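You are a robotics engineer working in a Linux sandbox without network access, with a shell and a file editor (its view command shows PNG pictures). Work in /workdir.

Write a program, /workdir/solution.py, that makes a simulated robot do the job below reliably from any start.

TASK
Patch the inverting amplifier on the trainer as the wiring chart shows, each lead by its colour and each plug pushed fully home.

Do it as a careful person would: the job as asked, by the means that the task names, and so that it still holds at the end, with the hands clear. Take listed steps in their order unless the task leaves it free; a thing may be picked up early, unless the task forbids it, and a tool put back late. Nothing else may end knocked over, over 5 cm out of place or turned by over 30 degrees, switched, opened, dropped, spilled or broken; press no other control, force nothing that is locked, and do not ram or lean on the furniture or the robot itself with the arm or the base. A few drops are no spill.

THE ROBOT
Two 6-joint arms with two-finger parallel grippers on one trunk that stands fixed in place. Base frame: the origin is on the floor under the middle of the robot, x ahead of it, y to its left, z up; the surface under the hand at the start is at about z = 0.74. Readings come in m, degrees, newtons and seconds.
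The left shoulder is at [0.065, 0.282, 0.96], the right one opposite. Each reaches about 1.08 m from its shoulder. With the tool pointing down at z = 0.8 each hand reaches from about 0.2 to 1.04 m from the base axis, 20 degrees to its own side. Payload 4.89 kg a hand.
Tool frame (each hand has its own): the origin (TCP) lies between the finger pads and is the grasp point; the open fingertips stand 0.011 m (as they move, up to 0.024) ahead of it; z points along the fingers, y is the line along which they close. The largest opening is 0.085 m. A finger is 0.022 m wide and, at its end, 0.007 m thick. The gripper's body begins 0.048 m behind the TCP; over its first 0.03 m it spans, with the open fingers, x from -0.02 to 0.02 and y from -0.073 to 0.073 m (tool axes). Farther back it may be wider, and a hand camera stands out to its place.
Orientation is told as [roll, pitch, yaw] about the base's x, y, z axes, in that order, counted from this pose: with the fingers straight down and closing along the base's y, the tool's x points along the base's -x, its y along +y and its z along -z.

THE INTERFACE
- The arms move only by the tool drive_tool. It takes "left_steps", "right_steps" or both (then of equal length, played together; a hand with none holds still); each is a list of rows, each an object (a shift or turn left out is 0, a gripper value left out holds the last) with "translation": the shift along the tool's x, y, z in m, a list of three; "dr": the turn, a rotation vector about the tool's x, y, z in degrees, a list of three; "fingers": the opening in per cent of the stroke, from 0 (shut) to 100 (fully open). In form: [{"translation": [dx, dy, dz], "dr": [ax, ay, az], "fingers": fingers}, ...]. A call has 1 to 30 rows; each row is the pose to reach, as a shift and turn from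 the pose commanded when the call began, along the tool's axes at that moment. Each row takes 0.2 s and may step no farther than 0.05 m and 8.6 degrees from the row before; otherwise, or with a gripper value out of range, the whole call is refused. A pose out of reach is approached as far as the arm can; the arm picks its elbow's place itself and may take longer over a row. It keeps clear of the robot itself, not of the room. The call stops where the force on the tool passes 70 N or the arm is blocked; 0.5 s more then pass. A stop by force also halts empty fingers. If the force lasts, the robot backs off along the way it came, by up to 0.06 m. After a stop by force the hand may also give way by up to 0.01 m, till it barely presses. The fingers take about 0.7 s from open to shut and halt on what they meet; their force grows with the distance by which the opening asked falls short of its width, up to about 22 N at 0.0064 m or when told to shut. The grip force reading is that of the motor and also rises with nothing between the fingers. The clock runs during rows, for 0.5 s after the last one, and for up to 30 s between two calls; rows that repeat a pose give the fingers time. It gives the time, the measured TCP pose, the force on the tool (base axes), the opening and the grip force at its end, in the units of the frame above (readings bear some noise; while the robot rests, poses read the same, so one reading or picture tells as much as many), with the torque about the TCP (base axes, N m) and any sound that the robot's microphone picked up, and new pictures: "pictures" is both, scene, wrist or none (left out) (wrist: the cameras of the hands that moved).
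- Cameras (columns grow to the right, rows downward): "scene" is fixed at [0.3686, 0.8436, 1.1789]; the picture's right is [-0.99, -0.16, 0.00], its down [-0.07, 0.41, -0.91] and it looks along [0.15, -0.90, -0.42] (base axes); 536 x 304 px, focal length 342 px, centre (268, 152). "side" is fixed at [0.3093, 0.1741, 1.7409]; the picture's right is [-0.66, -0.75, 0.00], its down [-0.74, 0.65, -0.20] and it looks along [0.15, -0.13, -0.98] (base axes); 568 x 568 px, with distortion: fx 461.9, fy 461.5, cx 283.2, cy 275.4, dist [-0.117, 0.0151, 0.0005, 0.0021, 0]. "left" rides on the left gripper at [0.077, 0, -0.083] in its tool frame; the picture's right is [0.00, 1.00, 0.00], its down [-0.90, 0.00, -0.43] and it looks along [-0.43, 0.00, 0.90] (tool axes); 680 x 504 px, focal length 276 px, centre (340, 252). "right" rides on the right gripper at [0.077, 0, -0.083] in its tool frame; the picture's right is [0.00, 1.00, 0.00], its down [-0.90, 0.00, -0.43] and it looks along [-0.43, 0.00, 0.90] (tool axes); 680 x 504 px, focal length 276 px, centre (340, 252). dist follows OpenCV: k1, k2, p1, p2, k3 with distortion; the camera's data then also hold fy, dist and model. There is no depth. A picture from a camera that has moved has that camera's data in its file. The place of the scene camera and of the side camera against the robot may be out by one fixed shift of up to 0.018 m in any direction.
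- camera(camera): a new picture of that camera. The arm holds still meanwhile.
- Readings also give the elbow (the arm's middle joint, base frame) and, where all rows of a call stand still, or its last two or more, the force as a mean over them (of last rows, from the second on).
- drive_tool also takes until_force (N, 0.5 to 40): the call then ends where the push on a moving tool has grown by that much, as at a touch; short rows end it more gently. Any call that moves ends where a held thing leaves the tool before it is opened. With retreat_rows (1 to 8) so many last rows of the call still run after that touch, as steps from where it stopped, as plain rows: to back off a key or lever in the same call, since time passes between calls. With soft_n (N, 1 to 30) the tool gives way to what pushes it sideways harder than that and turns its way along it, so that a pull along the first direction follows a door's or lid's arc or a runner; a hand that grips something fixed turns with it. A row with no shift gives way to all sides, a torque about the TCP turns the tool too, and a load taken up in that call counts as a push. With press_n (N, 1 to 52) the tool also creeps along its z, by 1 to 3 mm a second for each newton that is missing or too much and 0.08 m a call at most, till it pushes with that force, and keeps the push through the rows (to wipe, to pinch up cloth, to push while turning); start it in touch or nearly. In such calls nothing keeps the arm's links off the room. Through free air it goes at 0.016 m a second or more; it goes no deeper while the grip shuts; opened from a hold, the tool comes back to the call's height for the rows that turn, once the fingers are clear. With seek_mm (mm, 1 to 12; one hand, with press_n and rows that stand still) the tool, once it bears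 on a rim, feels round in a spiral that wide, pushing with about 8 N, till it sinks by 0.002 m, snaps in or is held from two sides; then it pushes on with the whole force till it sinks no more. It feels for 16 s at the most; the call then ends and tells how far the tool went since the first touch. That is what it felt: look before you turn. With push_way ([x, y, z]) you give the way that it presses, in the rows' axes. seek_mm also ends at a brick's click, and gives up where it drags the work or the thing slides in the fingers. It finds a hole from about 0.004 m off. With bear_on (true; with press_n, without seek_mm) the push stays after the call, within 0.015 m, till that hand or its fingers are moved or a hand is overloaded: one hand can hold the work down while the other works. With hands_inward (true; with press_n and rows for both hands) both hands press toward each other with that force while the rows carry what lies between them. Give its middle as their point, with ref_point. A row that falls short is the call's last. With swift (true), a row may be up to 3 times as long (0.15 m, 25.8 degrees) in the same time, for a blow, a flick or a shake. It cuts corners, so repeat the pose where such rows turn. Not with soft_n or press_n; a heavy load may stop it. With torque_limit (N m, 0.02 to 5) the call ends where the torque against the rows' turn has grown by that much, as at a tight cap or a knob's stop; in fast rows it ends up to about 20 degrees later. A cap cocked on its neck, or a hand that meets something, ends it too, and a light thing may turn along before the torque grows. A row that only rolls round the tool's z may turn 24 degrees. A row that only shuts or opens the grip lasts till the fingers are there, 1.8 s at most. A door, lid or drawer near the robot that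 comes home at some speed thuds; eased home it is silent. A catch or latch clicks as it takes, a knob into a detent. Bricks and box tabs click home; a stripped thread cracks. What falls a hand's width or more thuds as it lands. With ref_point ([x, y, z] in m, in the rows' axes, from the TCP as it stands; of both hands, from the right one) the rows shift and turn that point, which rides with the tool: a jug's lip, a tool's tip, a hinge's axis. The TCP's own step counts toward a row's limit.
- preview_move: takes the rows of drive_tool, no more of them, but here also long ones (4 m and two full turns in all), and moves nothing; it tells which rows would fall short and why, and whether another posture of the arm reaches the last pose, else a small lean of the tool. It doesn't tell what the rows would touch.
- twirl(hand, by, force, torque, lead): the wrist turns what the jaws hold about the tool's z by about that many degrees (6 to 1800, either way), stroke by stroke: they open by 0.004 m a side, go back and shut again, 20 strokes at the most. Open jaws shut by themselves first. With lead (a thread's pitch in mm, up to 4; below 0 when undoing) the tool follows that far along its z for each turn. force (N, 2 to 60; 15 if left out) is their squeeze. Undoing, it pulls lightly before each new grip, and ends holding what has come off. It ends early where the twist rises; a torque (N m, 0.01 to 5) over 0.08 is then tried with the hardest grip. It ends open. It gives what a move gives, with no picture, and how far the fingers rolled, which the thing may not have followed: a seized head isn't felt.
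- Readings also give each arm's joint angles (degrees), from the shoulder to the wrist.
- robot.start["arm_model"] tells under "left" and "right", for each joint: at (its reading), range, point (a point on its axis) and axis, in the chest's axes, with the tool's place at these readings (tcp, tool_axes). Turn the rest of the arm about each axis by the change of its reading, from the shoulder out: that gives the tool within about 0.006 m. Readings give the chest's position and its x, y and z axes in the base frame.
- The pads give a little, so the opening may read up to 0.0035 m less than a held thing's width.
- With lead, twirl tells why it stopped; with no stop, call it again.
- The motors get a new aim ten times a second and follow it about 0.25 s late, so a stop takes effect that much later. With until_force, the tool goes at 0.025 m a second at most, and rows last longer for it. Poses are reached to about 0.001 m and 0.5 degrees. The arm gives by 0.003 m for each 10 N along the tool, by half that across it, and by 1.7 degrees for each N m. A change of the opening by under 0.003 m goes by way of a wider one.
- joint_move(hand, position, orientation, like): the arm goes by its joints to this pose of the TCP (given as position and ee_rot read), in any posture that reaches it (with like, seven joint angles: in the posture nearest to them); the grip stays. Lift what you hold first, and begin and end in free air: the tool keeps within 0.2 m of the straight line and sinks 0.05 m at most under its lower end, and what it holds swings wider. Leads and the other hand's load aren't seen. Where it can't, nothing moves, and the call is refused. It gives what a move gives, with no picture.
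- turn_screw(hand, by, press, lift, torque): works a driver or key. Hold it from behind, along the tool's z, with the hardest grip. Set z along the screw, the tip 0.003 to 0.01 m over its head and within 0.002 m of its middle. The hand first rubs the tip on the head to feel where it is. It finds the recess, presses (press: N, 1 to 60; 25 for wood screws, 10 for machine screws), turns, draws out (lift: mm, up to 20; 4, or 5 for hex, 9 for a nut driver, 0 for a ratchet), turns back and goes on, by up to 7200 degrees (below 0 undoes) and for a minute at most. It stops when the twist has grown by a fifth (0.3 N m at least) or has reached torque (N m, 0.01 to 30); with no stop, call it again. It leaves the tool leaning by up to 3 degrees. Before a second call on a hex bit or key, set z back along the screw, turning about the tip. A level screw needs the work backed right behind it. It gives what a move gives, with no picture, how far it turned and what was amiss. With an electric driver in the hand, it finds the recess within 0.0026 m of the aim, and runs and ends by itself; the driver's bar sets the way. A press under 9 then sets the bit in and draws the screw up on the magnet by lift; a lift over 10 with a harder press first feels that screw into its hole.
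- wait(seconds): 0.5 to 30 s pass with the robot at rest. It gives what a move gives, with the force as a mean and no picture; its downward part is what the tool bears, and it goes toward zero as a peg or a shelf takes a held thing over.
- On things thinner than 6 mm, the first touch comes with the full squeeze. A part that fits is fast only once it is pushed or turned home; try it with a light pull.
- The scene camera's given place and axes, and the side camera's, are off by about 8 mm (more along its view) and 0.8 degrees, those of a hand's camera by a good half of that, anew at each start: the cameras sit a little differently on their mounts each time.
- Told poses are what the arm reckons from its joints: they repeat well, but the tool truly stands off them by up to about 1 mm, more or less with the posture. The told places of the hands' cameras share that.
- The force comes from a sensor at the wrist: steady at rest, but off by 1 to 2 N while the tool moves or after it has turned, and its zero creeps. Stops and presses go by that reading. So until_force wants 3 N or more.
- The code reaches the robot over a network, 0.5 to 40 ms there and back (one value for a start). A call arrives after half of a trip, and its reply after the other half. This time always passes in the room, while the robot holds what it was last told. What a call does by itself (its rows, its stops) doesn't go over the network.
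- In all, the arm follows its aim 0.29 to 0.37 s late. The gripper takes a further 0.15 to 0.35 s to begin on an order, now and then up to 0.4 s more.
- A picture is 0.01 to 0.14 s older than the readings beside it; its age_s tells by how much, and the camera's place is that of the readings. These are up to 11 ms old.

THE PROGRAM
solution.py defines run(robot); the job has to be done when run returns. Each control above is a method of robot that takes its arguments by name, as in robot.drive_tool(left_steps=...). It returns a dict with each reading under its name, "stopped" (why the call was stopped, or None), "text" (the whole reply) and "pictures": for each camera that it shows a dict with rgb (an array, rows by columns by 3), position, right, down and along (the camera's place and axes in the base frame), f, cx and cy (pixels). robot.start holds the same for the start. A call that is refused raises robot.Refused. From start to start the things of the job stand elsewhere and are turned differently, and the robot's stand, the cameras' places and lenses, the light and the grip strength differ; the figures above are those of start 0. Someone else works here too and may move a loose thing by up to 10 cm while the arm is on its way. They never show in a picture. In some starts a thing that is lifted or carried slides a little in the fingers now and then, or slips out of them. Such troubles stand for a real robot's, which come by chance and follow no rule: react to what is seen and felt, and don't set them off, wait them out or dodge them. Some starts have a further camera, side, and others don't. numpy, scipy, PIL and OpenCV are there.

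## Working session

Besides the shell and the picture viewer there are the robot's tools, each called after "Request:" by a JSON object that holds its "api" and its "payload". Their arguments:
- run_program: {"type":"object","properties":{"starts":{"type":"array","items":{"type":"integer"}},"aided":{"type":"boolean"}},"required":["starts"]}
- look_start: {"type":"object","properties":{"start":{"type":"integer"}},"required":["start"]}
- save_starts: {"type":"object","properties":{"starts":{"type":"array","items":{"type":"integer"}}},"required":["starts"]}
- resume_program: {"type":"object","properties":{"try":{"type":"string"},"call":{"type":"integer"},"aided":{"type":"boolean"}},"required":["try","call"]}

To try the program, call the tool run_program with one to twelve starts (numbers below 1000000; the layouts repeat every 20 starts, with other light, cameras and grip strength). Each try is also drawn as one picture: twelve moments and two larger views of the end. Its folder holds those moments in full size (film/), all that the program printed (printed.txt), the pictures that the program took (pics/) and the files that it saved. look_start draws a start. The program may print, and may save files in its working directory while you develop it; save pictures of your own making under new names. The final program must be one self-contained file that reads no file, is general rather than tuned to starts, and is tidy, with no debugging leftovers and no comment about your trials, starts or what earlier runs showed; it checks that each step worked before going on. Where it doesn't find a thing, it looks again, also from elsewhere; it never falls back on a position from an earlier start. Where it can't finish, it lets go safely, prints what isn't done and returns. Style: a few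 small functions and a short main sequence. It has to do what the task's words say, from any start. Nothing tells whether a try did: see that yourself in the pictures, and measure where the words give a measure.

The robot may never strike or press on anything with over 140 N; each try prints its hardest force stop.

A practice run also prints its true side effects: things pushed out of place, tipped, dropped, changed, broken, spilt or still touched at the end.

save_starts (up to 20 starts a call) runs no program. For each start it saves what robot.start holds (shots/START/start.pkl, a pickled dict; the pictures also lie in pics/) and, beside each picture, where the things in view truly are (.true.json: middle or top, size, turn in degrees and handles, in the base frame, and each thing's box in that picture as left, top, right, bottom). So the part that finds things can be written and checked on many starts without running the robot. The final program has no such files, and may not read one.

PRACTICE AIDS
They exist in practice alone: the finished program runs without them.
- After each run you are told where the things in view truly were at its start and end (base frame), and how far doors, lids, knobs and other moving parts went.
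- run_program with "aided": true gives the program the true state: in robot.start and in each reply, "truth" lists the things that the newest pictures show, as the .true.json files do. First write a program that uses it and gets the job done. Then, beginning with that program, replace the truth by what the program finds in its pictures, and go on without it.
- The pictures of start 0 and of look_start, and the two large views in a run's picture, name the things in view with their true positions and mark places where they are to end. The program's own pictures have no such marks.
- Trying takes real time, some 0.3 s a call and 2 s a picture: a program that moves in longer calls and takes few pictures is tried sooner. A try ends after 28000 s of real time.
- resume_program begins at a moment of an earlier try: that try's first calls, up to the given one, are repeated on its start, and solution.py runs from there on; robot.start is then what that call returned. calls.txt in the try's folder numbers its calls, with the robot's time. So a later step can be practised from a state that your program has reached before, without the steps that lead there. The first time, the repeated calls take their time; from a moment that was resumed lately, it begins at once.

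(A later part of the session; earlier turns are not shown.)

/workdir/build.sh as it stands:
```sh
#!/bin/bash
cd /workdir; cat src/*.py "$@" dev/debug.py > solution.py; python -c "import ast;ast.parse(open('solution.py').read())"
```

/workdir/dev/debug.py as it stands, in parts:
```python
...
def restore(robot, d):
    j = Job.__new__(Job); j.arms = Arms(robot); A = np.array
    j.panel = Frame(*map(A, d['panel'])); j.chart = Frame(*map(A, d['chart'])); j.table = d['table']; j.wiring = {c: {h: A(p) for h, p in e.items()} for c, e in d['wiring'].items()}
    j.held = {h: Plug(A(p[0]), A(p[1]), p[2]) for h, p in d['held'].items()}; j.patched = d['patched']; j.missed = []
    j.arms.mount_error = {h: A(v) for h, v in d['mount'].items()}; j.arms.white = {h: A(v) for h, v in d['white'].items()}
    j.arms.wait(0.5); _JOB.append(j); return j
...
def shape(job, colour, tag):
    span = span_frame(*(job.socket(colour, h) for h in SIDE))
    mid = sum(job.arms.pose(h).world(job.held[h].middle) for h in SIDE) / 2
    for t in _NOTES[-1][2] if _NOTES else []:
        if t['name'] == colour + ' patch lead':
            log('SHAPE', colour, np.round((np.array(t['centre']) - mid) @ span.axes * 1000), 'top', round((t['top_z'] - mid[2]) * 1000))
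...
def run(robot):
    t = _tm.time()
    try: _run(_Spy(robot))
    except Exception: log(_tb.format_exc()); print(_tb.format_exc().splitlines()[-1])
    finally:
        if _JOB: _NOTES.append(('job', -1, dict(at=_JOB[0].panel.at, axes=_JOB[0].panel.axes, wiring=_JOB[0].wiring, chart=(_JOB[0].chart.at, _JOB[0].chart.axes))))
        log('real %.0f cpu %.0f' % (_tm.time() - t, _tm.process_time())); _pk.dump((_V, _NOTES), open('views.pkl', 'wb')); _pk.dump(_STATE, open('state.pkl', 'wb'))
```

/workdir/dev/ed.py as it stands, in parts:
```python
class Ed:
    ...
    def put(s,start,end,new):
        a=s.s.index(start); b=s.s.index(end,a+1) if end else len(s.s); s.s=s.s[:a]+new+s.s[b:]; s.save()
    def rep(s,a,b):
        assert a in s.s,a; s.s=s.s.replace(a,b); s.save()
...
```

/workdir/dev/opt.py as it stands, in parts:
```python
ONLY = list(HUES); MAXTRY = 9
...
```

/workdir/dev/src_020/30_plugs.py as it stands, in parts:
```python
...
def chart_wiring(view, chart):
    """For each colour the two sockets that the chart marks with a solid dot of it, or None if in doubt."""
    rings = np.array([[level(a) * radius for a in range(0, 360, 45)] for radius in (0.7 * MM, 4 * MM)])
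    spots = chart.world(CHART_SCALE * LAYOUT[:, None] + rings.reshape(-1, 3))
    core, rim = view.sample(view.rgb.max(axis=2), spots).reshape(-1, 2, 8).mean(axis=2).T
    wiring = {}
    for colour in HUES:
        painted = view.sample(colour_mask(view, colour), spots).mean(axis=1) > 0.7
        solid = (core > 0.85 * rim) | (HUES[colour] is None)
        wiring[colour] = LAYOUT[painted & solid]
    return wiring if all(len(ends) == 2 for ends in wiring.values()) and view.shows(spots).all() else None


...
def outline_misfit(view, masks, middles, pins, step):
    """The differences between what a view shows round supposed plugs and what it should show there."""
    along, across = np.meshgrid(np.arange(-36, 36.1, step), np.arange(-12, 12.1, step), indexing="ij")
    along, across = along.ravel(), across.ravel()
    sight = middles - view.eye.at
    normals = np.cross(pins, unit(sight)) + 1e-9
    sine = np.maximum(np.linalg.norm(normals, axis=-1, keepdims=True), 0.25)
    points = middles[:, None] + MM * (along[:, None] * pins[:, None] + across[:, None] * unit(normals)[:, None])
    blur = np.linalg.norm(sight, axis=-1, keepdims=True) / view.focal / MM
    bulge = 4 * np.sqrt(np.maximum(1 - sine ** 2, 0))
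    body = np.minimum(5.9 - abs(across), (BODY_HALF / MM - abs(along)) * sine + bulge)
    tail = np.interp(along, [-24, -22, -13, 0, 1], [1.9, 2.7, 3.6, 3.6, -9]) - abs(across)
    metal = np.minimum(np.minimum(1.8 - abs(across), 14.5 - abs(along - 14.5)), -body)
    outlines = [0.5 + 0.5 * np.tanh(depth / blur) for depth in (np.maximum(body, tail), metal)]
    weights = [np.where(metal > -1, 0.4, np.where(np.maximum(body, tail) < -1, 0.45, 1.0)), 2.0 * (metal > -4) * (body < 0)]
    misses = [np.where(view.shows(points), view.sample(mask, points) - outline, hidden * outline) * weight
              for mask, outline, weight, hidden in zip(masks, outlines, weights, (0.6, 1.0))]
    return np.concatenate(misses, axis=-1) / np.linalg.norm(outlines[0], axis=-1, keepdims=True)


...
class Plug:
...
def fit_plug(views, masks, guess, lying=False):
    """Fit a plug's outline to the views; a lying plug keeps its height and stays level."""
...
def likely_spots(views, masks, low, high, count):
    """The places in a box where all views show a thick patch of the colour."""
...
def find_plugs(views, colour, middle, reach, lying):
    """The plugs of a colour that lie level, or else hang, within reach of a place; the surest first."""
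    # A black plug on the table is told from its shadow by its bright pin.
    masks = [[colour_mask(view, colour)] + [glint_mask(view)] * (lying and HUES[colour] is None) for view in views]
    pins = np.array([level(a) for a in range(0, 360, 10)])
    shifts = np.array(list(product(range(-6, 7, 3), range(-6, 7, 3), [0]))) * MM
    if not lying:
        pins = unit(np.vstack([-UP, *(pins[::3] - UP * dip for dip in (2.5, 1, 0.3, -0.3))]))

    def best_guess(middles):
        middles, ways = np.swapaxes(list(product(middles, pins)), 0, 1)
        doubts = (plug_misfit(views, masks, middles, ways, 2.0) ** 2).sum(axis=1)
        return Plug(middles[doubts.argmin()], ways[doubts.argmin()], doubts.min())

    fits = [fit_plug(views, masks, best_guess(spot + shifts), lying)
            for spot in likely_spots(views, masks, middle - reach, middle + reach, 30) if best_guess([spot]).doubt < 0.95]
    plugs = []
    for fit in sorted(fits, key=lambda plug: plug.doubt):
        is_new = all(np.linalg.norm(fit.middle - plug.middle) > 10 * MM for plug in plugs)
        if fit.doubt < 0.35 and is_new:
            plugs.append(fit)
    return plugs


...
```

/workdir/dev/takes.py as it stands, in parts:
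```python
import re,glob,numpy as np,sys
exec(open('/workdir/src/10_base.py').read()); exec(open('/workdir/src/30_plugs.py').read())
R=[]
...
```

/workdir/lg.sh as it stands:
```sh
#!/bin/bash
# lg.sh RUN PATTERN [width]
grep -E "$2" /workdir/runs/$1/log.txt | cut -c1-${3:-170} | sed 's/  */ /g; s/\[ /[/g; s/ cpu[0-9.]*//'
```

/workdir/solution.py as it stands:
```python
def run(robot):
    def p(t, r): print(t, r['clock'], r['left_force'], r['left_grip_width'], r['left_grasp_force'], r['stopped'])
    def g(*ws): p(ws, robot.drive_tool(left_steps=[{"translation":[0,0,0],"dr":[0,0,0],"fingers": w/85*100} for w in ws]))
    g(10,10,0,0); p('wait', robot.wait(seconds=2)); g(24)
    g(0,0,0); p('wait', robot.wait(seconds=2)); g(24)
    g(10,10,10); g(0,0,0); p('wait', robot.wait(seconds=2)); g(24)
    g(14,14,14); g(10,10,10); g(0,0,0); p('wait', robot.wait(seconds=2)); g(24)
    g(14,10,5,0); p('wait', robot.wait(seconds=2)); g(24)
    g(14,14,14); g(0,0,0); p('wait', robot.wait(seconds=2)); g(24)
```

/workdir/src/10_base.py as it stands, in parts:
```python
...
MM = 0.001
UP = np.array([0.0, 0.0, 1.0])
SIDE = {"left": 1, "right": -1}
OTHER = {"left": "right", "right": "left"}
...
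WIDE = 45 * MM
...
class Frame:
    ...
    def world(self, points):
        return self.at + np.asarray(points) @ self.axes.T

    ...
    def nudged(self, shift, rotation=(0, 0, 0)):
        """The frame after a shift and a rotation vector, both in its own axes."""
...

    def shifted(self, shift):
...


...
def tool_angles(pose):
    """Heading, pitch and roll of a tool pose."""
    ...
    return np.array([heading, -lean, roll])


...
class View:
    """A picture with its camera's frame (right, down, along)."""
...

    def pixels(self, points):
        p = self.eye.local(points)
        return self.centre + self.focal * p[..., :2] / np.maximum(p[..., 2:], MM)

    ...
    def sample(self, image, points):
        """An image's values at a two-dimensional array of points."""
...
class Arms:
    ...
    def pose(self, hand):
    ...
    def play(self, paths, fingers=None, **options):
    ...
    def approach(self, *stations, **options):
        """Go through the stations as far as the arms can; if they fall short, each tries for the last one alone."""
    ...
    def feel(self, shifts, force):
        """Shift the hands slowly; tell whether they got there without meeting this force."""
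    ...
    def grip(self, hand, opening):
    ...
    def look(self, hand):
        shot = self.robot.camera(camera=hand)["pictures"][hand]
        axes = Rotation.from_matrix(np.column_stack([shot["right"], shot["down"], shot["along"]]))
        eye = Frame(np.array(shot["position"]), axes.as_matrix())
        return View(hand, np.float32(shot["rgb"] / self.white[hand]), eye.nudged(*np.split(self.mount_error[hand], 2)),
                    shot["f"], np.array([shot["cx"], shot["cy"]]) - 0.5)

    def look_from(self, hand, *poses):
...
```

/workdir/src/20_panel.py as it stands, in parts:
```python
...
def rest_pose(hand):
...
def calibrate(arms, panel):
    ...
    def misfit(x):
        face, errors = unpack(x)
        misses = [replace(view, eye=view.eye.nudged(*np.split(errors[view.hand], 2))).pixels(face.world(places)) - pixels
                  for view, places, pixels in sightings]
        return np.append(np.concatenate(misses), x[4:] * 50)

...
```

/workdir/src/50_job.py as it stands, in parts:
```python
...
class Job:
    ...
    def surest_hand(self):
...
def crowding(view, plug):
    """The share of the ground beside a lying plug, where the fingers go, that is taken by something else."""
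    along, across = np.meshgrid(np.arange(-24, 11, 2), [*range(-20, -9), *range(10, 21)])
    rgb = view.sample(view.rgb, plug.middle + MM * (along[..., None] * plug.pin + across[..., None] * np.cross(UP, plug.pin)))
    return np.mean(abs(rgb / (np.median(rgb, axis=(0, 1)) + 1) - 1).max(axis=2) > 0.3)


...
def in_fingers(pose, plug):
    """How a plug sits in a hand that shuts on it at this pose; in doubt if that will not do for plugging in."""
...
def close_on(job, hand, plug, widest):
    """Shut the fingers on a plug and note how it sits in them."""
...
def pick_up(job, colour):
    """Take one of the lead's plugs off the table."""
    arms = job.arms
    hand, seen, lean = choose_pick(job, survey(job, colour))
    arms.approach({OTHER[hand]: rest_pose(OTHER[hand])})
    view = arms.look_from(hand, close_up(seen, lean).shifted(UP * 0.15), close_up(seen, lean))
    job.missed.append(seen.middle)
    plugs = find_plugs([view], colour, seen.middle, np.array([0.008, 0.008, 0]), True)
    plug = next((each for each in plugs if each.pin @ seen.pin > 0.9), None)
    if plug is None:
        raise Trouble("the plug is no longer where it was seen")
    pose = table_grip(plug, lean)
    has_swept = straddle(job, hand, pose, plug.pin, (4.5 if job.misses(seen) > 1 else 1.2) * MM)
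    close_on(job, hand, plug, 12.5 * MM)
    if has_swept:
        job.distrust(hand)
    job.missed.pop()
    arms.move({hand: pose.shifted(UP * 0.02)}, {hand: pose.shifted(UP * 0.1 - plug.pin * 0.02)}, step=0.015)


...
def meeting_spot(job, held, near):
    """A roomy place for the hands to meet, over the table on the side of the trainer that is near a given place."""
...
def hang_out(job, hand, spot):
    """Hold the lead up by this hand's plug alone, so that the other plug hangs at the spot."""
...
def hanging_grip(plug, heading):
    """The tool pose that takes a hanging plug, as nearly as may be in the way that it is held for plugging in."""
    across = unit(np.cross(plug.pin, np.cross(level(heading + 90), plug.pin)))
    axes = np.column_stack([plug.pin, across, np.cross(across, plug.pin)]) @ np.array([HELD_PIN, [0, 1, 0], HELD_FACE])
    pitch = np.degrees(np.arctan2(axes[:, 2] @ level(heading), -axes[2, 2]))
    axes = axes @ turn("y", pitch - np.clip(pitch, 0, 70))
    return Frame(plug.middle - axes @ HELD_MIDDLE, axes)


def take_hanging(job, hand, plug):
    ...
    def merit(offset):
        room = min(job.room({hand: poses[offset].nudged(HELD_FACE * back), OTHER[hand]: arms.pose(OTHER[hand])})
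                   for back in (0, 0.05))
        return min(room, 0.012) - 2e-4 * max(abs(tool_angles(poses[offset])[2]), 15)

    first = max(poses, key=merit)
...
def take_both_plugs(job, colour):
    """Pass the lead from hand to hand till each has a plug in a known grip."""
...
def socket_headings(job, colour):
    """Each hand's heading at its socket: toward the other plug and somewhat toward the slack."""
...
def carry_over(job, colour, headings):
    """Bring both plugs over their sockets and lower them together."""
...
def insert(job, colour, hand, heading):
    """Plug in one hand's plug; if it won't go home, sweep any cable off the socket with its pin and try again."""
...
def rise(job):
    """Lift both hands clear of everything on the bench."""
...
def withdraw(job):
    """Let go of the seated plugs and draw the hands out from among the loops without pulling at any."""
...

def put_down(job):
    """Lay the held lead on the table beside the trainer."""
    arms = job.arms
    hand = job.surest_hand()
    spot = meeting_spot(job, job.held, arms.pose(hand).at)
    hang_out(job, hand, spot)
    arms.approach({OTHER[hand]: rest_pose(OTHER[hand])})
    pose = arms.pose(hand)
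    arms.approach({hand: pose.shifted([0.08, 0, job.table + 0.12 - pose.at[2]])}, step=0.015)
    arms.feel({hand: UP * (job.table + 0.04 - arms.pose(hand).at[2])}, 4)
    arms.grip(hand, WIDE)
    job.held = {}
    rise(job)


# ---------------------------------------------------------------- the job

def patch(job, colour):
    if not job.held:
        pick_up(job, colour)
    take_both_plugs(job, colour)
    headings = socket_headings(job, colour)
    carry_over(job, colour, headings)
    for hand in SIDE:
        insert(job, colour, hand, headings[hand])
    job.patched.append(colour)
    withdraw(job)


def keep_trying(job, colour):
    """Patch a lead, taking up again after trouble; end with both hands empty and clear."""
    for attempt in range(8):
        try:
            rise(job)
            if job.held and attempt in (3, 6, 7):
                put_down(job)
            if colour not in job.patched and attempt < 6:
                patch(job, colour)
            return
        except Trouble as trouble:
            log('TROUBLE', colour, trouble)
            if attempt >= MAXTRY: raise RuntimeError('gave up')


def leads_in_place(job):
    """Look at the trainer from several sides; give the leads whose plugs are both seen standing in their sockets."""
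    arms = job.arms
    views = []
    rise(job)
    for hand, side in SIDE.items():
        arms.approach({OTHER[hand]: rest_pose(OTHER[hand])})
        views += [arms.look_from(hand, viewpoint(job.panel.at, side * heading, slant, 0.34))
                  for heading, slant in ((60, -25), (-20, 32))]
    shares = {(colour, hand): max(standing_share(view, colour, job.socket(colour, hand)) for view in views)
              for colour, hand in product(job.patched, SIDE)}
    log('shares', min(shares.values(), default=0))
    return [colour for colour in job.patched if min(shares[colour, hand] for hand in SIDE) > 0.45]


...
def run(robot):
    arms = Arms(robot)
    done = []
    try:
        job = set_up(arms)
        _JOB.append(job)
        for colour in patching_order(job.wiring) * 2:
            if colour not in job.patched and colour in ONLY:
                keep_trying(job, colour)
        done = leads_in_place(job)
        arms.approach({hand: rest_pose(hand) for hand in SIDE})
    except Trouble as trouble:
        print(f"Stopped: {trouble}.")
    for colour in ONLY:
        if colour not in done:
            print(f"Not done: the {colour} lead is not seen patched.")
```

```bash
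cd /workdir && cat dev/ed.py dev/opt.py && python - <<'EOF'
import re
p='src/50_job.py'; s=open(p).read()
out=[]
for l in s.split('\n'):
    t=l.strip()
    if t.startswith(('log(','shape(','_JOB.append','if attempt >= MAXTRY')): l+='  # DEV'
    out.append(l)
s='\n'.join(out)
s=s.replace("if colour not in job.patched and colour in ONLY:","if colour not in job.patched:").replace("for colour in ONLY:","for colour in HUES:")
s=s.replace("np.clip(pitch, 0, 70)","np.clip(pitch, 22, 70)")
s=s.replace('''    close_on(job, hand, plug, 12.5 * MM)
''','''    arms.grip(hand, BODY_THICK)
    close_on(job, hand, plug, 12.5 * MM)
''')
open(p,'w').write(s)
EOF
grep -n "DEV" src/*.py | cut -c1-100; ls dev; cat dev/res*.py 2>/dev/null | head -30
```

```text
class Ed:
    def __init__(s,f): s.f='/workdir/src/'+f; s.s=open(s.f).read()
    def put(s,start,end,new):
        a=s.s.index(start); b=s.s.index(end,a+1) if end else len(s.s); s.s=s.s[:a]+new+s.s[b:]; s.save()
    def rep(s,a,b):
        assert a in s.s,a; s.s=s.s.replace(a,b); s.save()
    def save(s): open(s.f,'w').write(s.s)

ONLY = list(HUES); MAXTRY = 9
TRACE = ['read_chart','find_plugs','pick_up','choose_pick','hang_out','take_hanging','spot_hanging','socket_headings','insert','push_home','carry_over','withdraw','meeting_spot','patch','calibrate','work_free','put_down','pull_out','standing_plugs','take_standing','straddle']
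src/50_job.py:83:                log('counts', count, rival_count)  # DEV
src/50_job.py:437:        log('room', merit(offsets), offsets)  # DEV
src/50_job.py:451:    shape(job, colour, 'high')  # DEV
src/50_job.py:468:    log('spring %.1f sank %.1f push %.0f rest %.1f' % ((arms.pose(hand).at[2] - pr
src/50_job.py:484:    log('low %.1f' % ((home.at[2] - arms.pose(hand).at[2]) * 1000))  # DEV
src/50_job.py:531:        log('hook', force - arms.force(hand), hook @ pose.axes / np.sum((force - a
src/50_job.py:603:            log('TROUBLE', colour, trouble)  # DEV
src/50_job.py:604:            if attempt >= MAXTRY: raise RuntimeError('gave up')  # DEV
src/50_job.py:618:    log('shares', min(shares.values(), default=0))  # DEV
src/50_job.py:635:        _JOB.append(job)  # DEV
base0.py
crop.py
debug.py
e1.py
e2.py
e3.py
e4.py
e5.py
e6.py
e7.py
e8.py
ed.py
eval.py
fake.py
fault.py
h1.py
h2.py
h3.py
hang.pkl
m1.py
m2.py
m3.py
m4.py
mkset.py
mont.py
old2_50.py
old_30.py
old_50.py
opt.py
plan.py
r1.py
set.pkl
sol_021.py
src_020
st264.py
stat.py
stress.py
t1.py
takes.py
tools.py
```

```bash
cd /workdir && cat > res.sh <<'EOF'
#!/bin/bash
# res.sh RUN CALL "python statements using job"
cd /workdir
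python - "$@" <<'PY'
import pickle,sys
S=pickle.load(open('runs/%s/state.pkl'%sys.argv[1],'rb')); d=pickle.loads(S[int(sys.argv[2])])
open('dev/_res.py','w').write('\ndef run(robot):\n    job = restore(robot, %r)\n    %s\n'%(d,sys.argv[3]))
PY
./build.sh dev/opt.py dev/_res.py
EOF
chmod +x res.sh; ./res.sh 021_start5 72 "keep_trying(job,'red'); overview(job)"; tail -5 dev/_res.py | cut -c1-200
```

```text
def run(robot):
    job = restore(robot, {'panel': ([0.5600180676088707, 0.015482495032565817, 0.7901865854863678], [[0.9999973495408112, 0.0023023708112658568, 0.0], [-0.0023023708112658568, 0.9999973495408112, 0.0]
    keep_trying(job,'red'); overview(job)
```

Request:
{"api": "resume_program", "payload": {"try": "021_start5", "call": 72, "aided": true}}

```text
start 5: the program ran to its end; ended at 440 s after 143 calls; force stops 0; side effects: none; picture: runs/028_start5/film.png
truly, at the start (base frame, m): red patch lead middle [0.64, -0.324, 0.742]; red patch plug middle [0.622, -0.223, 0.745], turned 92.0 degrees; red patch plug middle [0.662, -0.224, 0.745], turned 91.0 degrees; blue patch lead middle [0.483, 0.352, 0.744]; blue patch plug middle [0.499, 0.253, 0.745], turned -165.0 degrees; blue patch plug middle [0.537, 0.261, 0.745], turned 149.0 degrees; black patch lead middle [0.609, 0.389, 0.742]; black patch plug middle [0.586, 0.288, 0.745], turned 78.0 degrees; black patch plug middle [0.626, 0.287, 0.745], turned 96.0 degrees; yellow patch lead middle [0.425, 0.369, 0.743]; yellow patch plug middle [0.391, 0.27, 0.745], turned 98.0 degrees; yellow patch plug middle [0.427, 0.27, 0.745], turned -101.0 degrees; green patch lead middle [0.583, -0.306, 0.742]; green patch plug middle [0.548, -0.209, 0.745], turned 89.0 degrees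; green patch plug middle [0.588, -0.203, 0.745], turned 106.0 degrees; orange patch lead middle [0.675, 0.399, 0.742]
truly, at the end (base frame, m): red patch lead middle [0.674, 0.091, 0.811]; red patch plug middle [0.63, 0.14, 0.8], turned 29.0 degrees; red patch plug middle [0.63, 0.016, 0.8], turned -30.0 degrees; blue patch lead middle [0.483, 0.352, 0.744]; blue patch plug middle [0.499, 0.253, 0.745], turned -165.0 degrees; blue patch plug middle [0.537, 0.261, 0.745], turned 149.0 degrees; black patch lead middle [0.609, 0.389, 0.742]; black patch plug middle [0.586, 0.288, 0.745], turned 78.0 degrees; black patch plug middle [0.626, 0.287, 0.745], turned 96.0 degrees; yellow patch lead middle [0.425, 0.369, 0.743]; yellow patch plug middle [0.391, 0.27, 0.745], turned 98.0 degrees; yellow patch plug middle [0.427, 0.27, 0.745], turned -101.0 degrees; green patch lead middle [0.584, -0.305, 0.742]; green patch plug middle [0.548, -0.209, 0.745], turned 86.0 degrees; green patch plug middle [0.588, -0.203, 0.745], turned 75.0 degrees; orange patch lead middle [0.675, 0.399, 0.742]
```

```bash
cd /workdir && ./lg.sh 028_start5 "< spot_hanging|take_hanging|w0.0 |TROUBLE|reach|< choose|INHAND|> hang_out|put_down" 200
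```

```text
[1] > hang_out [., right, [0.59 -0.2845 0.9302]]
[2] INHAND right new ax/lat/face [4.5 0.4 0.5]
[13] < spot_hanging P([0.5847 -0.2773 0.9433] [0.48 0.498 -0.723] d0.08)
[13] > take_hanging [., left, P([0.5847 -0.2773 0.9433] [0.48 0.498 -0.723] d0.08)]
[16] < take_hanging None
[16] > hang_out [., right, [0.59 -0.2845 0.9302]]
[17] INHAND left new ax/lat/face [0.6 0. 0.6]
[18] INHAND left CHANGE ax/lat/face [10.1 -1.3 -2.8]
[29] < spot_hanging P([0.585 -0.2802 0.9442] [0.514 0.382 -0.768] d0.08)
[29] > take_hanging [., left, P([0.585 -0.2802 0.9442] [0.514 0.382 -0.768] d0.08)]
[32] < take_hanging None
[32] > hang_out [., right, [0.59 -0.2845 0.9302]]
[33] INHAND left new ax/lat/face [0.1 0.6 1.1]
[34] INHAND left CHANGE ax/lat/face [10.9 -2.5 0. ]
[45] < spot_hanging P([0.5852 -0.2828 0.9437] [0.507 0.326 -0.798] d0.07)
[45] > take_hanging [., left, P([0.5852 -0.2828 0.9437] [0.507 0.326 -0.798] d0.07)]
[48] < take_hanging None
[48] > hang_out [., right, [0.59 -0.2845 0.9302]]
[49] INHAND left new ax/lat/face [0.3 0.4 -0.3]
[50] INHAND left CHANGE ax/lat/face [10.3 -2. 3. ]
[61] < spot_hanging P([0.5867 -0.2829 0.9423] [0.554 0.211 -0.806] d0.13)
[61] > take_hanging [., left, P([0.5867 -0.2829 0.9423] [0.554 0.211 -0.806] d0.13)]
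[64] < take_hanging None
[64] > hang_out [., right, [0.59 -0.2845 0.9302]]
[65] INHAND left new ax/lat/face [-1.5 -0.1 0.1]
[66] INHAND left CHANGE ax/lat/face [9.5 -3. 0.7]
[77] < spot_hanging P([0.5849 -0.2867 0.9453] [0.495 0.252 -0.832] d0.08)
[77] > take_hanging [., left, P([0.5849 -0.2867 0.9453] [0.495 0.252 -0.832] d0.08)]
[80] < take_hanging None
[80] TROUBLE red the plugs keep slipping
[81] INHAND left new ax/lat/face [-2. -0.1 -0.7]
[81] > hang_out [., right, [0.47 -0.1945 0.9302]]
[83] INHAND left CHANGE ax/lat/face [9.8 -2.3 0.6]
[94] < spot_hanging P([0.4663 -0.1953 0.9449] [0.497 0.242 -0.834] d0.09)
[94] > take_hanging [., left, P([0.4663 -0.1953 0.9449] [0.497 0.242 -0.834] d0.09)]
[97] < take_hanging None
[97] > hang_out [., right, [0.47 -0.1945 0.9302]]
[98] INHAND left new ax/lat/face [-2.1 0.2 -2.4]
[99] INHAND left CHANGE ax/lat/face [8.9 -3.2 1.2]
[110] < spot_hanging P([0.4651 -0.1951 0.9462] [0.558 0.164 -0.814] d0.13)
[110] > take_hanging [., left, P([0.4651 -0.1951 0.9462] [0.558 0.164 -0.814] d0.13)]
[116] < take_hanging None
[117] INHAND left new ax/lat/face [-0.2 0.7 2.6]
```

```bash
cd /workdir && python - <<'EOF'
import sys; sys.path.insert(0,'dev')
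from ed import Ed
e=Ed('50_job.py')
e.rep('''        room = min(job.room({hand: poses[offset].nudged(HELD_FACE * back), OTHER[hand]: arms.pose(OTHER[hand])})
                   for back in (0, 0.05))
        return min(room, 0.012) - 2e-4 * max(abs(tool_angles(poses[offset])[2]), 15)
''','''        pose = poses[offset]
        room = min(job.room({hand: pose.nudged(HELD_FACE * back), OTHER[hand]: arms.pose(OTHER[hand])})
                   for back in (0, 0.05))
        return min(room, 0.012) - 2e-4 * max(abs(tool_angles(pose)[2]), 15) - 0.006 * in_fingers(pose, plug).doubt
''')
EOF
./res.sh 021_start5 72 "keep_trying(job,'red'); overview(job)"
```

```text
(no output)
```

Request:
{"api": "resume_program", "payload": {"try": "021_start5", "call": 72, "aided": true}}

```text
start 5: the program ran to its end; ended at 232 s after 41 calls; force stops 0; side effects: none; picture: runs/029_start5/film.png
truly, at the start (base frame, m): red patch lead middle [0.64, -0.324, 0.742]; red patch plug middle [0.622, -0.223, 0.745], turned 92.0 degrees; red patch plug middle [0.662, -0.224, 0.745], turned 91.0 degrees; blue patch lead middle [0.483, 0.352, 0.744]; blue patch plug middle [0.499, 0.253, 0.745], turned -165.0 degrees; blue patch plug middle [0.537, 0.261, 0.745], turned 149.0 degrees; black patch lead middle [0.609, 0.389, 0.742]; black patch plug middle [0.586, 0.288, 0.745], turned 78.0 degrees; black patch plug middle [0.626, 0.287, 0.745], turned 96.0 degrees; yellow patch lead middle [0.425, 0.369, 0.743]; yellow patch plug middle [0.391, 0.27, 0.745], turned 98.0 degrees; yellow patch plug middle [0.427, 0.27, 0.745], turned -101.0 degrees; green patch lead middle [0.583, -0.306, 0.742]; green patch plug middle [0.548, -0.209, 0.745], turned 89.0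 degrees; green patch plug middle [0.588, -0.203, 0.745], turned 106.0 degrees; orange patch lead middle [0.675, 0.399, 0.742]
truly, at the end (base frame, m): red patch lead middle [0.668, 0.08, 0.804]; red patch plug middle [0.63, 0.141, 0.8], turned 28.0 degrees; red patch plug middle [0.63, 0.016, 0.8], turned -30.0 degrees; blue patch lead middle [0.483, 0.352, 0.744]; blue patch plug middle [0.499, 0.253, 0.745], turned -165.0 degrees; blue patch plug middle [0.537, 0.261, 0.745], turned 149.0 degrees; black patch lead middle [0.609, 0.389, 0.742]; black patch plug middle [0.586, 0.288, 0.745], turned 78.0 degrees; black patch plug middle [0.626, 0.287, 0.745], turned 96.0 degrees; yellow patch lead middle [0.425, 0.369, 0.743]; yellow patch plug middle [0.391, 0.27, 0.745], turned 98.0 degrees; yellow patch plug middle [0.427, 0.27, 0.745], turned -101.0 degrees; green patch lead middle [0.584, -0.305, 0.742]; green patch plug middle [0.548, -0.209, 0.745], turned 86.0 degrees; green patch plug middle [0.588, -0.203, 0.745], turned 75.0 degrees; orange patch lead middle [0.675, 0.399, 0.742]
```

```bash
cd /workdir && ./lg.sh 029_start5 "< spot_hanging|take_hanging|w0.0 |TROUBLE|reach|< choose|INHAND|> hang_out|put_down" 200
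```

```text
[1] > hang_out [., right, [0.59 -0.2845 0.9302]]
[2] INHAND right new ax/lat/face [4.5 0.4 0.5]
[13] < spot_hanging P([0.5854 -0.2768 0.9439] [0.489 0.486 -0.725] d0.08)
[13] > take_hanging [., left, P([0.5854 -0.2768 0.9439] [0.489 0.486 -0.725] d0.08)]
[16] < take_hanging None
[17] INHAND left new ax/lat/face [1.8 0.4 -6.1]
[27] INHAND left CHANGE ax/lat/face [0.9 0.1 -4.2]
```

```bash
cd /workdir && python - <<'EOF'
import sys; sys.path.insert(0,'dev')
from ed import Ed
e=Ed('50_job.py')
e.put('def put_down(job):','# ---------------------------------------------------------------- the job\n','''def let_go(job):
    """Lower any held plugs till a hand touches, open the fingers and lift the hands clear."""
    arms = job.arms
    if job.held:
        height = min(arms.pose(hand).at[2] for hand in job.held) - job.table
        arms.feel({hand: UP * (0.04 - height) for hand in job.held}, 4)
        arms.play({hand: [arms.pose(hand)] * 3 for hand in job.held}, WIDE)
        job.held = {}
    rise(job)


def put_down(job):
    """Lay the held lead on the table beside the trainer."""
    arms = job.arms
    hand = job.surest_hand()
    hang_out(job, hand, meeting_spot(job, job.held, arms.pose(hand).at))
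    arms.approach({OTHER[hand]: rest_pose(OTHER[hand])})
    pose = arms.pose(hand)
    arms.approach({hand: pose.shifted([0.08, 0, job.table + 0.12 - pose.at[2]])}, step=0.015)
    let_go(job)


''')
e.put('def patch(job, colour):','def leads_in_place','''def patch(job, colour):
    """Take a lead by both its plugs and push them into their sockets."""
    if not job.held:
        pick_up(job, colour)
    take_both_plugs(job, colour)
    headings = socket_headings(job, colour)
    carry_over(job, colour, headings)
    for hand in SIDE:
        insert(job, colour, hand, headings[hand])
    job.patched.append(colour)
    withdraw(job)


def keep_trying(job, colour):
    """Patch a lead, taking up again after trouble; end with both hands empty and clear."""
    for attempt in range(7):
        try:
            rise(job)
            if job.held and attempt in (3, 6):
                put_down(job)
            if colour not in job.patched and attempt < 6:
                patch(job, colour)
            return
        except Trouble as trouble:
            log('TROUBLE', colour, trouble)  # DEV
            print(f"Trouble with the {colour} lead: {trouble}.")
    let_go(job)


''')
e.rep('''    rgb = view.sample(view.rgb, plug.middle + MM * (along[..., None] * plug.pin + across[..., None] * np.cross(UP, plug.pin)))
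''','''    ground = plug.middle + MM * (along[..., None] * plug.pin + across[..., None] * np.cross(UP, plug.pin))
    rgb = view.sample(view.rgb, ground)
''')
e=Ed('20_panel.py')
e.rep('''        misses = [replace(view, eye=view.eye.nudged(*np.split(errors[view.hand], 2))).pixels(face.world(places)) - pixels
                  for view, places, pixels in sightings]
''','''        misses = [view.corrected(errors[view.hand]).pixels(face.world(places)) - pixels
                  for view, places, pixels in sightings]
''')
e=Ed('10_base.py')
e.rep('''    def pixels(self, points):
''','''    def corrected(self, mount_error):
        """The same picture with its camera put right by a shift and a rotation vector."""
        return replace(self, eye=self.eye.nudged(*np.split(mount_error, 2)))

    def pixels(self, points):
''')
e.rep('''        return View(hand, np.float32(shot["rgb"] / self.white[hand]), eye.nudged(*np.split(self.mount_error[hand], 2)),
                    shot["f"], np.array([shot["cx"], shot["cy"]]) - 0.5)
''','''        centre = np.array([shot["cx"], shot["cy"]]) - 0.5
        view = View(hand, np.float32(shot["rgb"] / self.white[hand]), eye, shot["f"], centre)
        return view.corrected(self.mount_error[hand])
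''')
e=Ed('30_plugs.py')
e.rep('''    outlines = [0.5 + 0.5 * np.tanh(depth / blur) for depth in (np.maximum(body, tail), metal)]
    weights = [np.where(metal > -1, 0.4, np.where(np.maximum(body, tail) < -1, 0.45, 1.0)), 2.0 * (metal > -4) * (body < 0)]
''','''    plastic = np.maximum(body, tail)
    outlines = [0.5 + 0.5 * np.tanh(depth / blur) for depth in (plastic, metal)]
    weights = [np.where(metal > -1, 0.4, np.where(plastic < -1, 0.45, 1.0)), 2.0 * (metal > -4) * (body < 0)]
''')
e.rep('''    fits = [fit_plug(views, masks, best_guess(spot + shifts), lying)
            for spot in likely_spots(views, masks, middle - reach, middle + reach, 30) if best_guess([spot]).doubt < 0.95]
''','''    spots = likely_spots(views, masks, middle - reach, middle + reach, 30)
    fits = [fit_plug(views, masks, best_guess(spot + shifts), lying)
            for spot in spots if best_guess([spot]).doubt < 0.95]
''')
EOF
cat > final.sh <<'EOF'
#!/bin/bash
cd /workdir; cat src/*.py | grep -v '# DEV$' > solution.py
python - <<'PY'
import ast,re
s=open('solution.py').read(); t=ast.parse(s)
for i,l in enumerate(s.split('\n'),1):
    if len(l)>120 or l!=l.rstrip(): print('long',i,len(l))
names=[n.name for n in ast.walk(t) if isinstance(n,(ast.FunctionDef,ast.ClassDef))]+[x.id for n in t.body if isinstance(n,ast.Assign) for x in n.targets if isinstance(x,ast.Name)]
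names+=[a.asname or a.name for n in t.body if isinstance(n,(ast.Import,ast.ImportFrom)) for a in n.names]
for n in set(names):
    if len(re.findall(r'\b%s\b'%n,s))<2: print('unused',n)
import builtins
g={}; exec(s,g)
for f in ast.walk(t):
    if isinstance(f,ast.FunctionDef):
        st={x.id for x in ast.walk(f) if isinstance(x,ast.Name) and isinstance(x.ctx,ast.Store)}|{a.arg for x in ast.walk(f) if isinstance(x,ast.arguments) for a in x.args+[v for v in (x.vararg,x.kwarg) if v]}
        ld={x.id for x in ast.walk(f) if isinstance(x,ast.Name) and isinstance(x.ctx,ast.Load)}
        if st-ld-{'_','self'}: print('unused local',f.name,st-ld-{'_','self'})
allst={x.id for x in ast.walk(t) if isinstance(x,ast.Name) and isinstance(x.ctx,ast.Store)}|{x.arg for x in ast.walk(t) if isinstance(x,ast.arg)}|set(names)
print('undefined',{x.id for x in ast.walk(t) if isinstance(x,ast.Name)}-allst-set(dir(builtins)), len(s.split('\n')),'lines')
PY
EOF
chmod +x final.sh; ./final.sh
```

```text
undefined {'refusal', 'trouble'} 1284 lines
```

```bash
cd /workdir && sed -i "s/'put_down',/'put_down','let_go',/" dev/opt.py && ./build.sh dev/opt.py dev/fault.py
```

```text
(no output)
```

Request:
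{"api": "run_program", "payload": {"starts": [5,1,2,14,9,10], "aided": true}}

```text
start 5: the program ran to its end; ended at 1140 s after 521 calls; force stops 0; side effects: none; picture: runs/030_start5/film.png
truly, at the start (base frame, m): red patch lead middle [0.64, -0.324, 0.742]; red patch plug middle [0.622, -0.223, 0.745], turned 92.0 degrees; red patch plug middle [0.662, -0.224, 0.745], turned 91.0 degrees; blue patch lead middle [0.483, 0.352, 0.744]; blue patch plug middle [0.499, 0.253, 0.745], turned -165.0 degrees; blue patch plug middle [0.537, 0.261, 0.745], turned 149.0 degrees; black patch lead middle [0.609, 0.389, 0.742]; black patch plug middle [0.586, 0.288, 0.745], turned 78.0 degrees; black patch plug middle [0.626, 0.287, 0.745], turned 96.0 degrees; yellow patch lead middle [0.425, 0.369, 0.743]; yellow patch plug middle [0.391, 0.27, 0.745], turned 98.0 degrees; yellow patch plug middle [0.427, 0.27, 0.745], turned -101.0 degrees; green patch lead middle [0.583, -0.306, 0.742]; green patch plug middle [0.548, -0.209, 0.745], turned 89.0 degrees; green patch plug middle [0.588, -0.203, 0.745], turned 106.0 degrees; orange patch lead middle [0.675, 0.399, 0.742]
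truly, at the end (base frame, m): red patch lead middle [0.67, 0.083, 0.81]; red patch plug middle [0.63, 0.016, 0.8], turned 58.0 degrees; red patch plug middle [0.63, 0.141, 0.8], turned -150.0 degrees; blue patch lead middle [0.652, 0.066, 0.831]; blue patch plug middle [0.585, 0.141, 0.8], turned 135.0 degrees; blue patch plug middle [0.63, -0.029, 0.8], turned -105.0 degrees; black patch lead middle [0.619, 0.129, 0.826]; black patch plug middle [0.54, 0.141, 0.8], turned 160.0 degrees; black patch plug middle [0.605, 0.061, 0.8], turned -62.0 degrees; yellow patch lead middle [0.521, 0.08, 0.825]; yellow patch plug middle [0.478, 0.14, 0.8], turned -60.0 degrees; yellow patch plug middle [0.478, 0.04, 0.8], turned -100.0 degrees; green patch lead middle [0.559, -0.011, 0.842]; green patch plug middle [0.478, -0.01, 0.8], turned 2.0 degrees; green patch plug middle [0.555, 0.061, 0.8], turned -78.0 degrees; orange patch lead middle [0.548, -0.06, 0.841]
Trouble with the red lead: the lead has slipped out of the fingers.
Trouble with the blue lead: the lead has slipped out of the fingers.
Trouble with the black lead: a plug has slipped in the fingers.
Trouble with the orange lead: a plug has slipped in the fingers.

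start 1: the program ran to its end; ended at 1332 s after 617 calls; force stops 0; side effects: none; picture: runs/030_start1/film.png
truly, at the start (base frame, m): red patch lead middle [0.61, -0.15, 0.742]; red patch plug middle [0.638, -0.051, 0.745], turned 67.0 degrees; red patch plug middle [0.674, -0.069, 0.745], turned 65.0 degrees; blue patch lead middle [0.439, 0.466, 0.742]; blue patch plug middle [0.414, 0.366, 0.745], turned 97.0 degrees; blue patch plug middle [0.454, 0.364, 0.745], turned 82.0 degrees; black patch lead middle [0.555, 0.494, 0.742]; black patch plug middle [0.5, 0.407, 0.745], turned 59.0 degrees; black patch plug middle [0.538, 0.393, 0.745], turned 77.0 degrees; yellow patch lead middle [0.387, 0.521, 0.742]; yellow patch plug middle [0.325, 0.439, 0.745], turned 73.0 degrees; yellow patch plug middle [0.361, 0.422, 0.745], turned 58.0 degrees; green patch lead middle [0.433, -0.204, 0.742]; green patch plug middle [0.435, -0.103, 0.745], turned 65.0 degrees; green patch plug middle [0.474, -0.109, 0.745], turned 90.0 degrees; orange patch lead middle [0.617, 0.474, 0.742]
truly, at the end (base frame, m): red patch lead middle [0.457, 0.186, 0.816]; red patch plug middle [0.505, 0.25, 0.8], turned -69.0 degrees; red patch plug middle [0.49, 0.126, 0.8], turned 54.0 degrees; blue patch lead middle [0.5, 0.171, 0.818]; blue patch plug middle [0.461, 0.255, 0.8], turned 27.0 degrees; blue patch plug middle [0.484, 0.081, 0.8], turned -22.0 degrees; black patch lead middle [0.491, 0.24, 0.832]; black patch plug middle [0.416, 0.261, 0.8], turned 114.0 degrees; black patch plug middle [0.471, 0.173, 0.8], turned -68.0 degrees; yellow patch lead middle [0.4, 0.205, 0.846]; yellow patch plug middle [0.354, 0.269, 0.8], turned 93.0 degrees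; yellow patch plug middle [0.342, 0.169, 0.8], turned -107.0 degrees; green patch lead middle [0.415, 0.108, 0.834]; green patch plug middle [0.336, 0.12, 0.8], turned -5.0 degrees; green patch plug middle [0.421, 0.18, 0.8], turned -86.0 degrees; orange patch lead middle [0.398, 0.062, 0.83]
Trouble with the red lead: a plug has slipped in the fingers.
Trouble with the red lead: a plug does not go home.
Trouble with the blue lead: the lead has slipped out of the fingers.
Trouble with the purple lead: a plug has slipped in the fingers.
Trouble with the green lead: a plug has slipped in the fingers.

start 2: the program ran to its end; ended at 2104 s after 917 calls; force stops 0; side effects: none; picture: runs/030_start2/film.png
truly, at the start (base frame, m): red patch lead middle [0.555, -0.341, 0.742]; red patch plug middle [0.531, -0.241, 0.745], turned 96.0 degrees; red patch plug middle [0.571, -0.239, 0.745], turned 95.0 degrees; blue patch lead middle [0.436, 0.41, 0.742]; blue patch plug middle [0.416, 0.309, 0.745], turned 100.0 degrees; blue patch plug middle [0.456, 0.309, 0.745], turned 85.0 degrees; black patch lead middle [0.507, 0.374, 0.742]; black patch plug middle [0.496, 0.272, 0.745], turned 84.0 degrees; black patch plug middle [0.536, 0.275, 0.745], turned 103.0 degrees; yellow patch lead middle [0.287, 0.401, 0.742]; yellow patch plug middle [0.323, 0.304, 0.745], turned 138.0 degrees; yellow patch plug middle [0.357, 0.325, 0.745], turned 130.0 degrees; green patch lead middle [0.468, -0.321, 0.742]; green patch plug middle [0.441, -0.221, 0.745], turned 85.0 degrees; green patch plug middle [0.481, -0.219, 0.745], turned 101.0 degrees; orange patch lead middle [0.566, 0.407, 0.742]
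truly, at the end (base frame, m): red patch lead middle [0.616, 0.094, 0.81]; red patch plug middle [0.566, 0.03, 0.8], turned 53.0 degrees; red patch plug middle [0.578, 0.154, 0.8], turned -65.0 degrees; blue patch lead middle [0.592, 0.078, 0.825]; blue patch plug middle [0.533, 0.159, 0.8], turned 130.0 degrees; blue patch plug middle [0.562, -0.015, 0.8], turned -112.0 degrees; black patch lead middle [0.568, 0.141, 0.83]; black patch plug middle [0.488, 0.163, 0.8], turned 154.0 degrees; black patch plug middle [0.545, 0.077, 0.8], turned -67.0 degrees; yellow patch lead middle [0.45, 0.114, 0.816]; yellow patch plug middle [0.426, 0.169, 0.8], turned 117.0 degrees; yellow patch plug middle [0.417, 0.069, 0.8], turned -15.0 degrees; green patch lead middle [0.49, 0.013, 0.821]; green patch plug middle [0.412, 0.02, 0.8], turned 6.0 degrees; green patch plug middle [0.496, 0.082, 0.8], turned -91.0 degrees; orange patch lead middle [0.577, 0.179, 0.808]
Trouble with the blue lead: a plug has slipped in the fingers.
Trouble with the orange lead: the lead has slipped out of the fingers.
Trouble with the orange lead: the fingers did not get the plug.
Trouble with the orange lead: the fingers did not get the plug.
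Trouble with the orange lead: the plugs keep slipping.
Trouble with the orange lead: the plugs keep slipping.
Trouble with the orange lead: the plugs keep slipping.
Trouble with the green lead: the lead has slipped out of the fingers.
Trouble with the yellow lead: the lead has slipped out of the fingers.
Trouble with the yellow lead: a plug does not go home.
Trouble with the orange lead: the fingers did not get the plug.
Trouble with the orange lead: the fingers did not get the plug.
Trouble with the orange lead: the fingers came down on something.
Trouble with the orange lead: the fingers came down on something.
Trouble with the orange lead: the plug is no longer where it was seen.
Trouble with the orange lead: the plug is no longer where it was seen.
Not done: the orange lead is not seen patched.

start 14: the program ran to its end; ended at 1256 s after 580 calls; force stops 0; side effects: none; picture: runs/030_start14/film.png
truly, at the start (base frame, m): red patch lead middle [0.565, -0.249, 0.742]; red patch plug middle [0.556, -0.147, 0.745], turned 88.0 degrees; red patch plug middle [0.596, -0.151, 0.745], turned 86.0 degrees; blue patch lead middle [0.383, 0.451, 0.742]; blue patch plug middle [0.369, 0.349, 0.745], turned 103.0 degrees; blue patch plug middle [0.408, 0.351, 0.745], turned 88.0 degrees; black patch lead middle [0.455, 0.426, 0.742]; black patch plug middle [0.452, 0.323, 0.745], turned 89.0 degrees; black patch plug middle [0.491, 0.33, 0.745], turned 107.0 degrees; yellow patch lead middle [0.253, 0.447, 0.742]; yellow patch plug middle [0.239, 0.345, 0.745], turned 103.0 degrees; yellow patch plug middle [0.279, 0.348, 0.745], turned 87.0 degrees; green patch lead middle [0.368, -0.254, 0.742]; green patch plug middle [0.387, -0.153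, 0.745], turned 59.0 degrees; green patch plug middle [0.424, -0.168, 0.745], turned 75.0 degrees; orange patch lead middle [0.543, 0.426, 0.742]
truly, at the end (base frame, m): red patch lead middle [0.48, 0.143, 0.802]; red patch plug middle [0.441, 0.203, 0.8], turned 29.0 degrees; red patch plug middle [0.445, 0.078, 0.8], turned -29.0 degrees; blue patch lead middle [0.464, 0.126, 0.836]; blue patch plug middle [0.396, 0.201, 0.8], turned 107.0 degrees; blue patch plug middle [0.446, 0.033, 0.8], turned -103.0 degrees; black patch lead middle [0.428, 0.198, 0.832]; black patch plug middle [0.351, 0.2, 0.8], turned -159.0 degrees; black patch plug middle [0.418, 0.122, 0.8], turned -60.0 degrees; yellow patch lead middle [0.244, 0.153, 0.818]; yellow patch plug middle [0.292, 0.098, 0.8], turned -97.0 degrees; yellow patch plug middle [0.289, 0.198, 0.8], turned 71.0 degrees; green patch lead middle [0.372, 0.044, 0.835]; green patch plug middle [0.294, 0.048, 0.8], turned -5.0 degrees; green patch plug middle [0.368, 0.12, 0.8], turned -76.0 degrees; orange patch lead middle [0.364, -0.001, 0.834]
Trouble with the red lead: the lead has slipped out of the fingers.
Trouble with the blue lead: the lead has slipped out of the fingers.
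Trouble with the black lead: a plug has slipped in the fingers.
Trouble with the orange lead: a plug has slipped in the fingers.

start 9: the program ran to its end; ended at 1428 s after 673 calls; force stops 0; side effects: none; picture: runs/030_start9/film.png
truly, at the start (base frame, m): red patch lead middle [0.608, -0.265, 0.743]; red patch plug middle [0.633, -0.165, 0.745], turned -144.0 degrees; red patch plug middle [0.669, -0.182, 0.745], turned 96.0 degrees; blue patch lead middle [0.471, 0.433, 0.742]; blue patch plug middle [0.45, 0.333, 0.745], turned 99.0 degrees; blue patch plug middle [0.49, 0.332, 0.745], turned 84.0 degrees; black patch lead middle [0.576, 0.452, 0.742]; black patch plug middle [0.554, 0.351, 0.745], turned 78.0 degrees; black patch plug middle [0.594, 0.35, 0.745], turned 96.0 degrees; yellow patch lead middle [0.373, 0.448, 0.742]; yellow patch plug middle [0.346, 0.349, 0.745], turned 95.0 degrees; yellow patch plug middle [0.386, 0.346, 0.745], turned 80.0 degrees; green patch lead middle [0.552, -0.23, 0.743]; green patch plug middle [0.501, -0.142, 0.745], turned 163.0 degrees; green patch plug middle [0.538, -0.129, 0.745], turned -176.0 degrees; orange patch lead middle [0.651, 0.45, 0.742]
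truly, at the end (base frame, m): red patch lead middle [0.646, 0.15, 0.827]; red patch plug middle [0.622, 0.224, 0.8], turned -64.0 degrees; red patch plug middle [0.612, 0.1, 0.8], turned 145.0 degrees; blue patch lead middle [0.64, 0.149, 0.84]; blue patch plug middle [0.577, 0.228, 0.8], turned 130.0 degrees; blue patch plug middle [0.608, 0.055, 0.8], turned -111.0 degrees; black patch lead middle [0.609, 0.215, 0.831]; black patch plug middle [0.532, 0.231, 0.8], turned 155.0 degrees; black patch plug middle [0.59, 0.147, 0.8], turned -67.0 degrees; yellow patch lead middle [0.518, 0.17, 0.849]; yellow patch plug middle [0.47, 0.236, 0.8], turned 114.0 degrees; yellow patch plug middle [0.462, 0.137, 0.8], turned 165.0 degrees; green patch lead middle [0.537, 0.077, 0.831]; green patch plug middle [0.458, 0.087, 0.8], turned -13.0 degrees; green patch plug middle [0.541, 0.151, 0.8], turned -83.0 degrees; orange patch lead middle [0.523, 0.032, 0.833]
Trouble with the red lead: the lead has slipped out of the fingers.
Trouble with the red lead: a plug does not go home.
Trouble with the red lead: a hand fell short of its aim.
Trouble with the blue lead: the lead has slipped out of the fingers.
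Trouble with the black lead: a plug has slipped in the fingers.
Trouble with the orange lead: a plug has slipped in the fingers.

start 10: the program ran to its end; ended at 1297 s after 592 calls; force stops 0; side effects: none; picture: runs/030_start10/film.png
truly, at the start (base frame, m): red patch lead middle [0.59, -0.222, 0.742]; red patch plug middle [0.542, -0.131, 0.745], turned 110.0 degrees; red patch plug middle [0.581, -0.12, 0.745], turned 109.0 degrees; blue patch lead middle [0.399, 0.478, 0.742]; blue patch plug middle [0.386, 0.376, 0.745], turned 104.0 degrees; blue patch plug middle [0.426, 0.378, 0.745], turned 89.0 degrees; black patch lead middle [0.482, 0.483, 0.742]; black patch plug middle [0.5, 0.382, 0.745], turned 101.0 degrees; black patch plug middle [0.537, 0.397, 0.745], turned 119.0 degrees; yellow patch lead middle [0.339, 0.496, 0.742]; yellow patch plug middle [0.3, 0.401, 0.745], turned 88.0 degrees; yellow patch plug middle [0.339, 0.393, 0.745], turned 73.0 degrees; green patch lead middle [0.46, -0.2, 0.742]; green patch plug middle [0.441, -0.099, 0.745], turned 80.0 degrees; green patch plug middle [0.481, -0.1, 0.745], turned 97.0 degrees; orange patch lead middle [0.629, 0.516, 0.742]
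truly, at the end (base frame, m): red patch lead middle [0.584, 0.207, 0.806]; red patch plug middle [0.541, 0.146, 0.8], turned 56.0 degrees; red patch plug middle [0.543, 0.271, 0.8], turned -60.0 degrees; blue patch lead middle [0.55, 0.192, 0.819]; blue patch plug middle [0.498, 0.271, 0.8], turned 43.0 degrees; blue patch plug middle [0.541, 0.101, 0.8], turned -15.0 degrees; black patch lead middle [0.531, 0.265, 0.835]; black patch plug middle [0.453, 0.272, 0.8], turned -171.0 degrees; black patch plug middle [0.517, 0.191, 0.8], turned -62.0 degrees; yellow patch lead middle [0.439, 0.207, 0.856]; yellow patch plug middle [0.391, 0.273, 0.8], turned 98.0 degrees; yellow patch plug middle [0.39, 0.173, 0.8], turned 169.0 degrees; green patch lead middle [0.47, 0.119, 0.84]; green patch plug middle [0.389, 0.123, 0.8], turned 1.0 degrees; green patch plug middle [0.467, 0.192, 0.8], turned -79.0 degrees; orange patch lead middle [0.459, 0.072, 0.841]
Trouble with the red lead: a plug has slipped in the fingers.
Trouble with the blue lead: the lead has slipped out of the fingers.
Trouble with the purple lead: a plug has slipped in the fingers.
Trouble with the green lead: a plug has slipped in the fingers.
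Trouble with the green lead: a plug does not go home.
```

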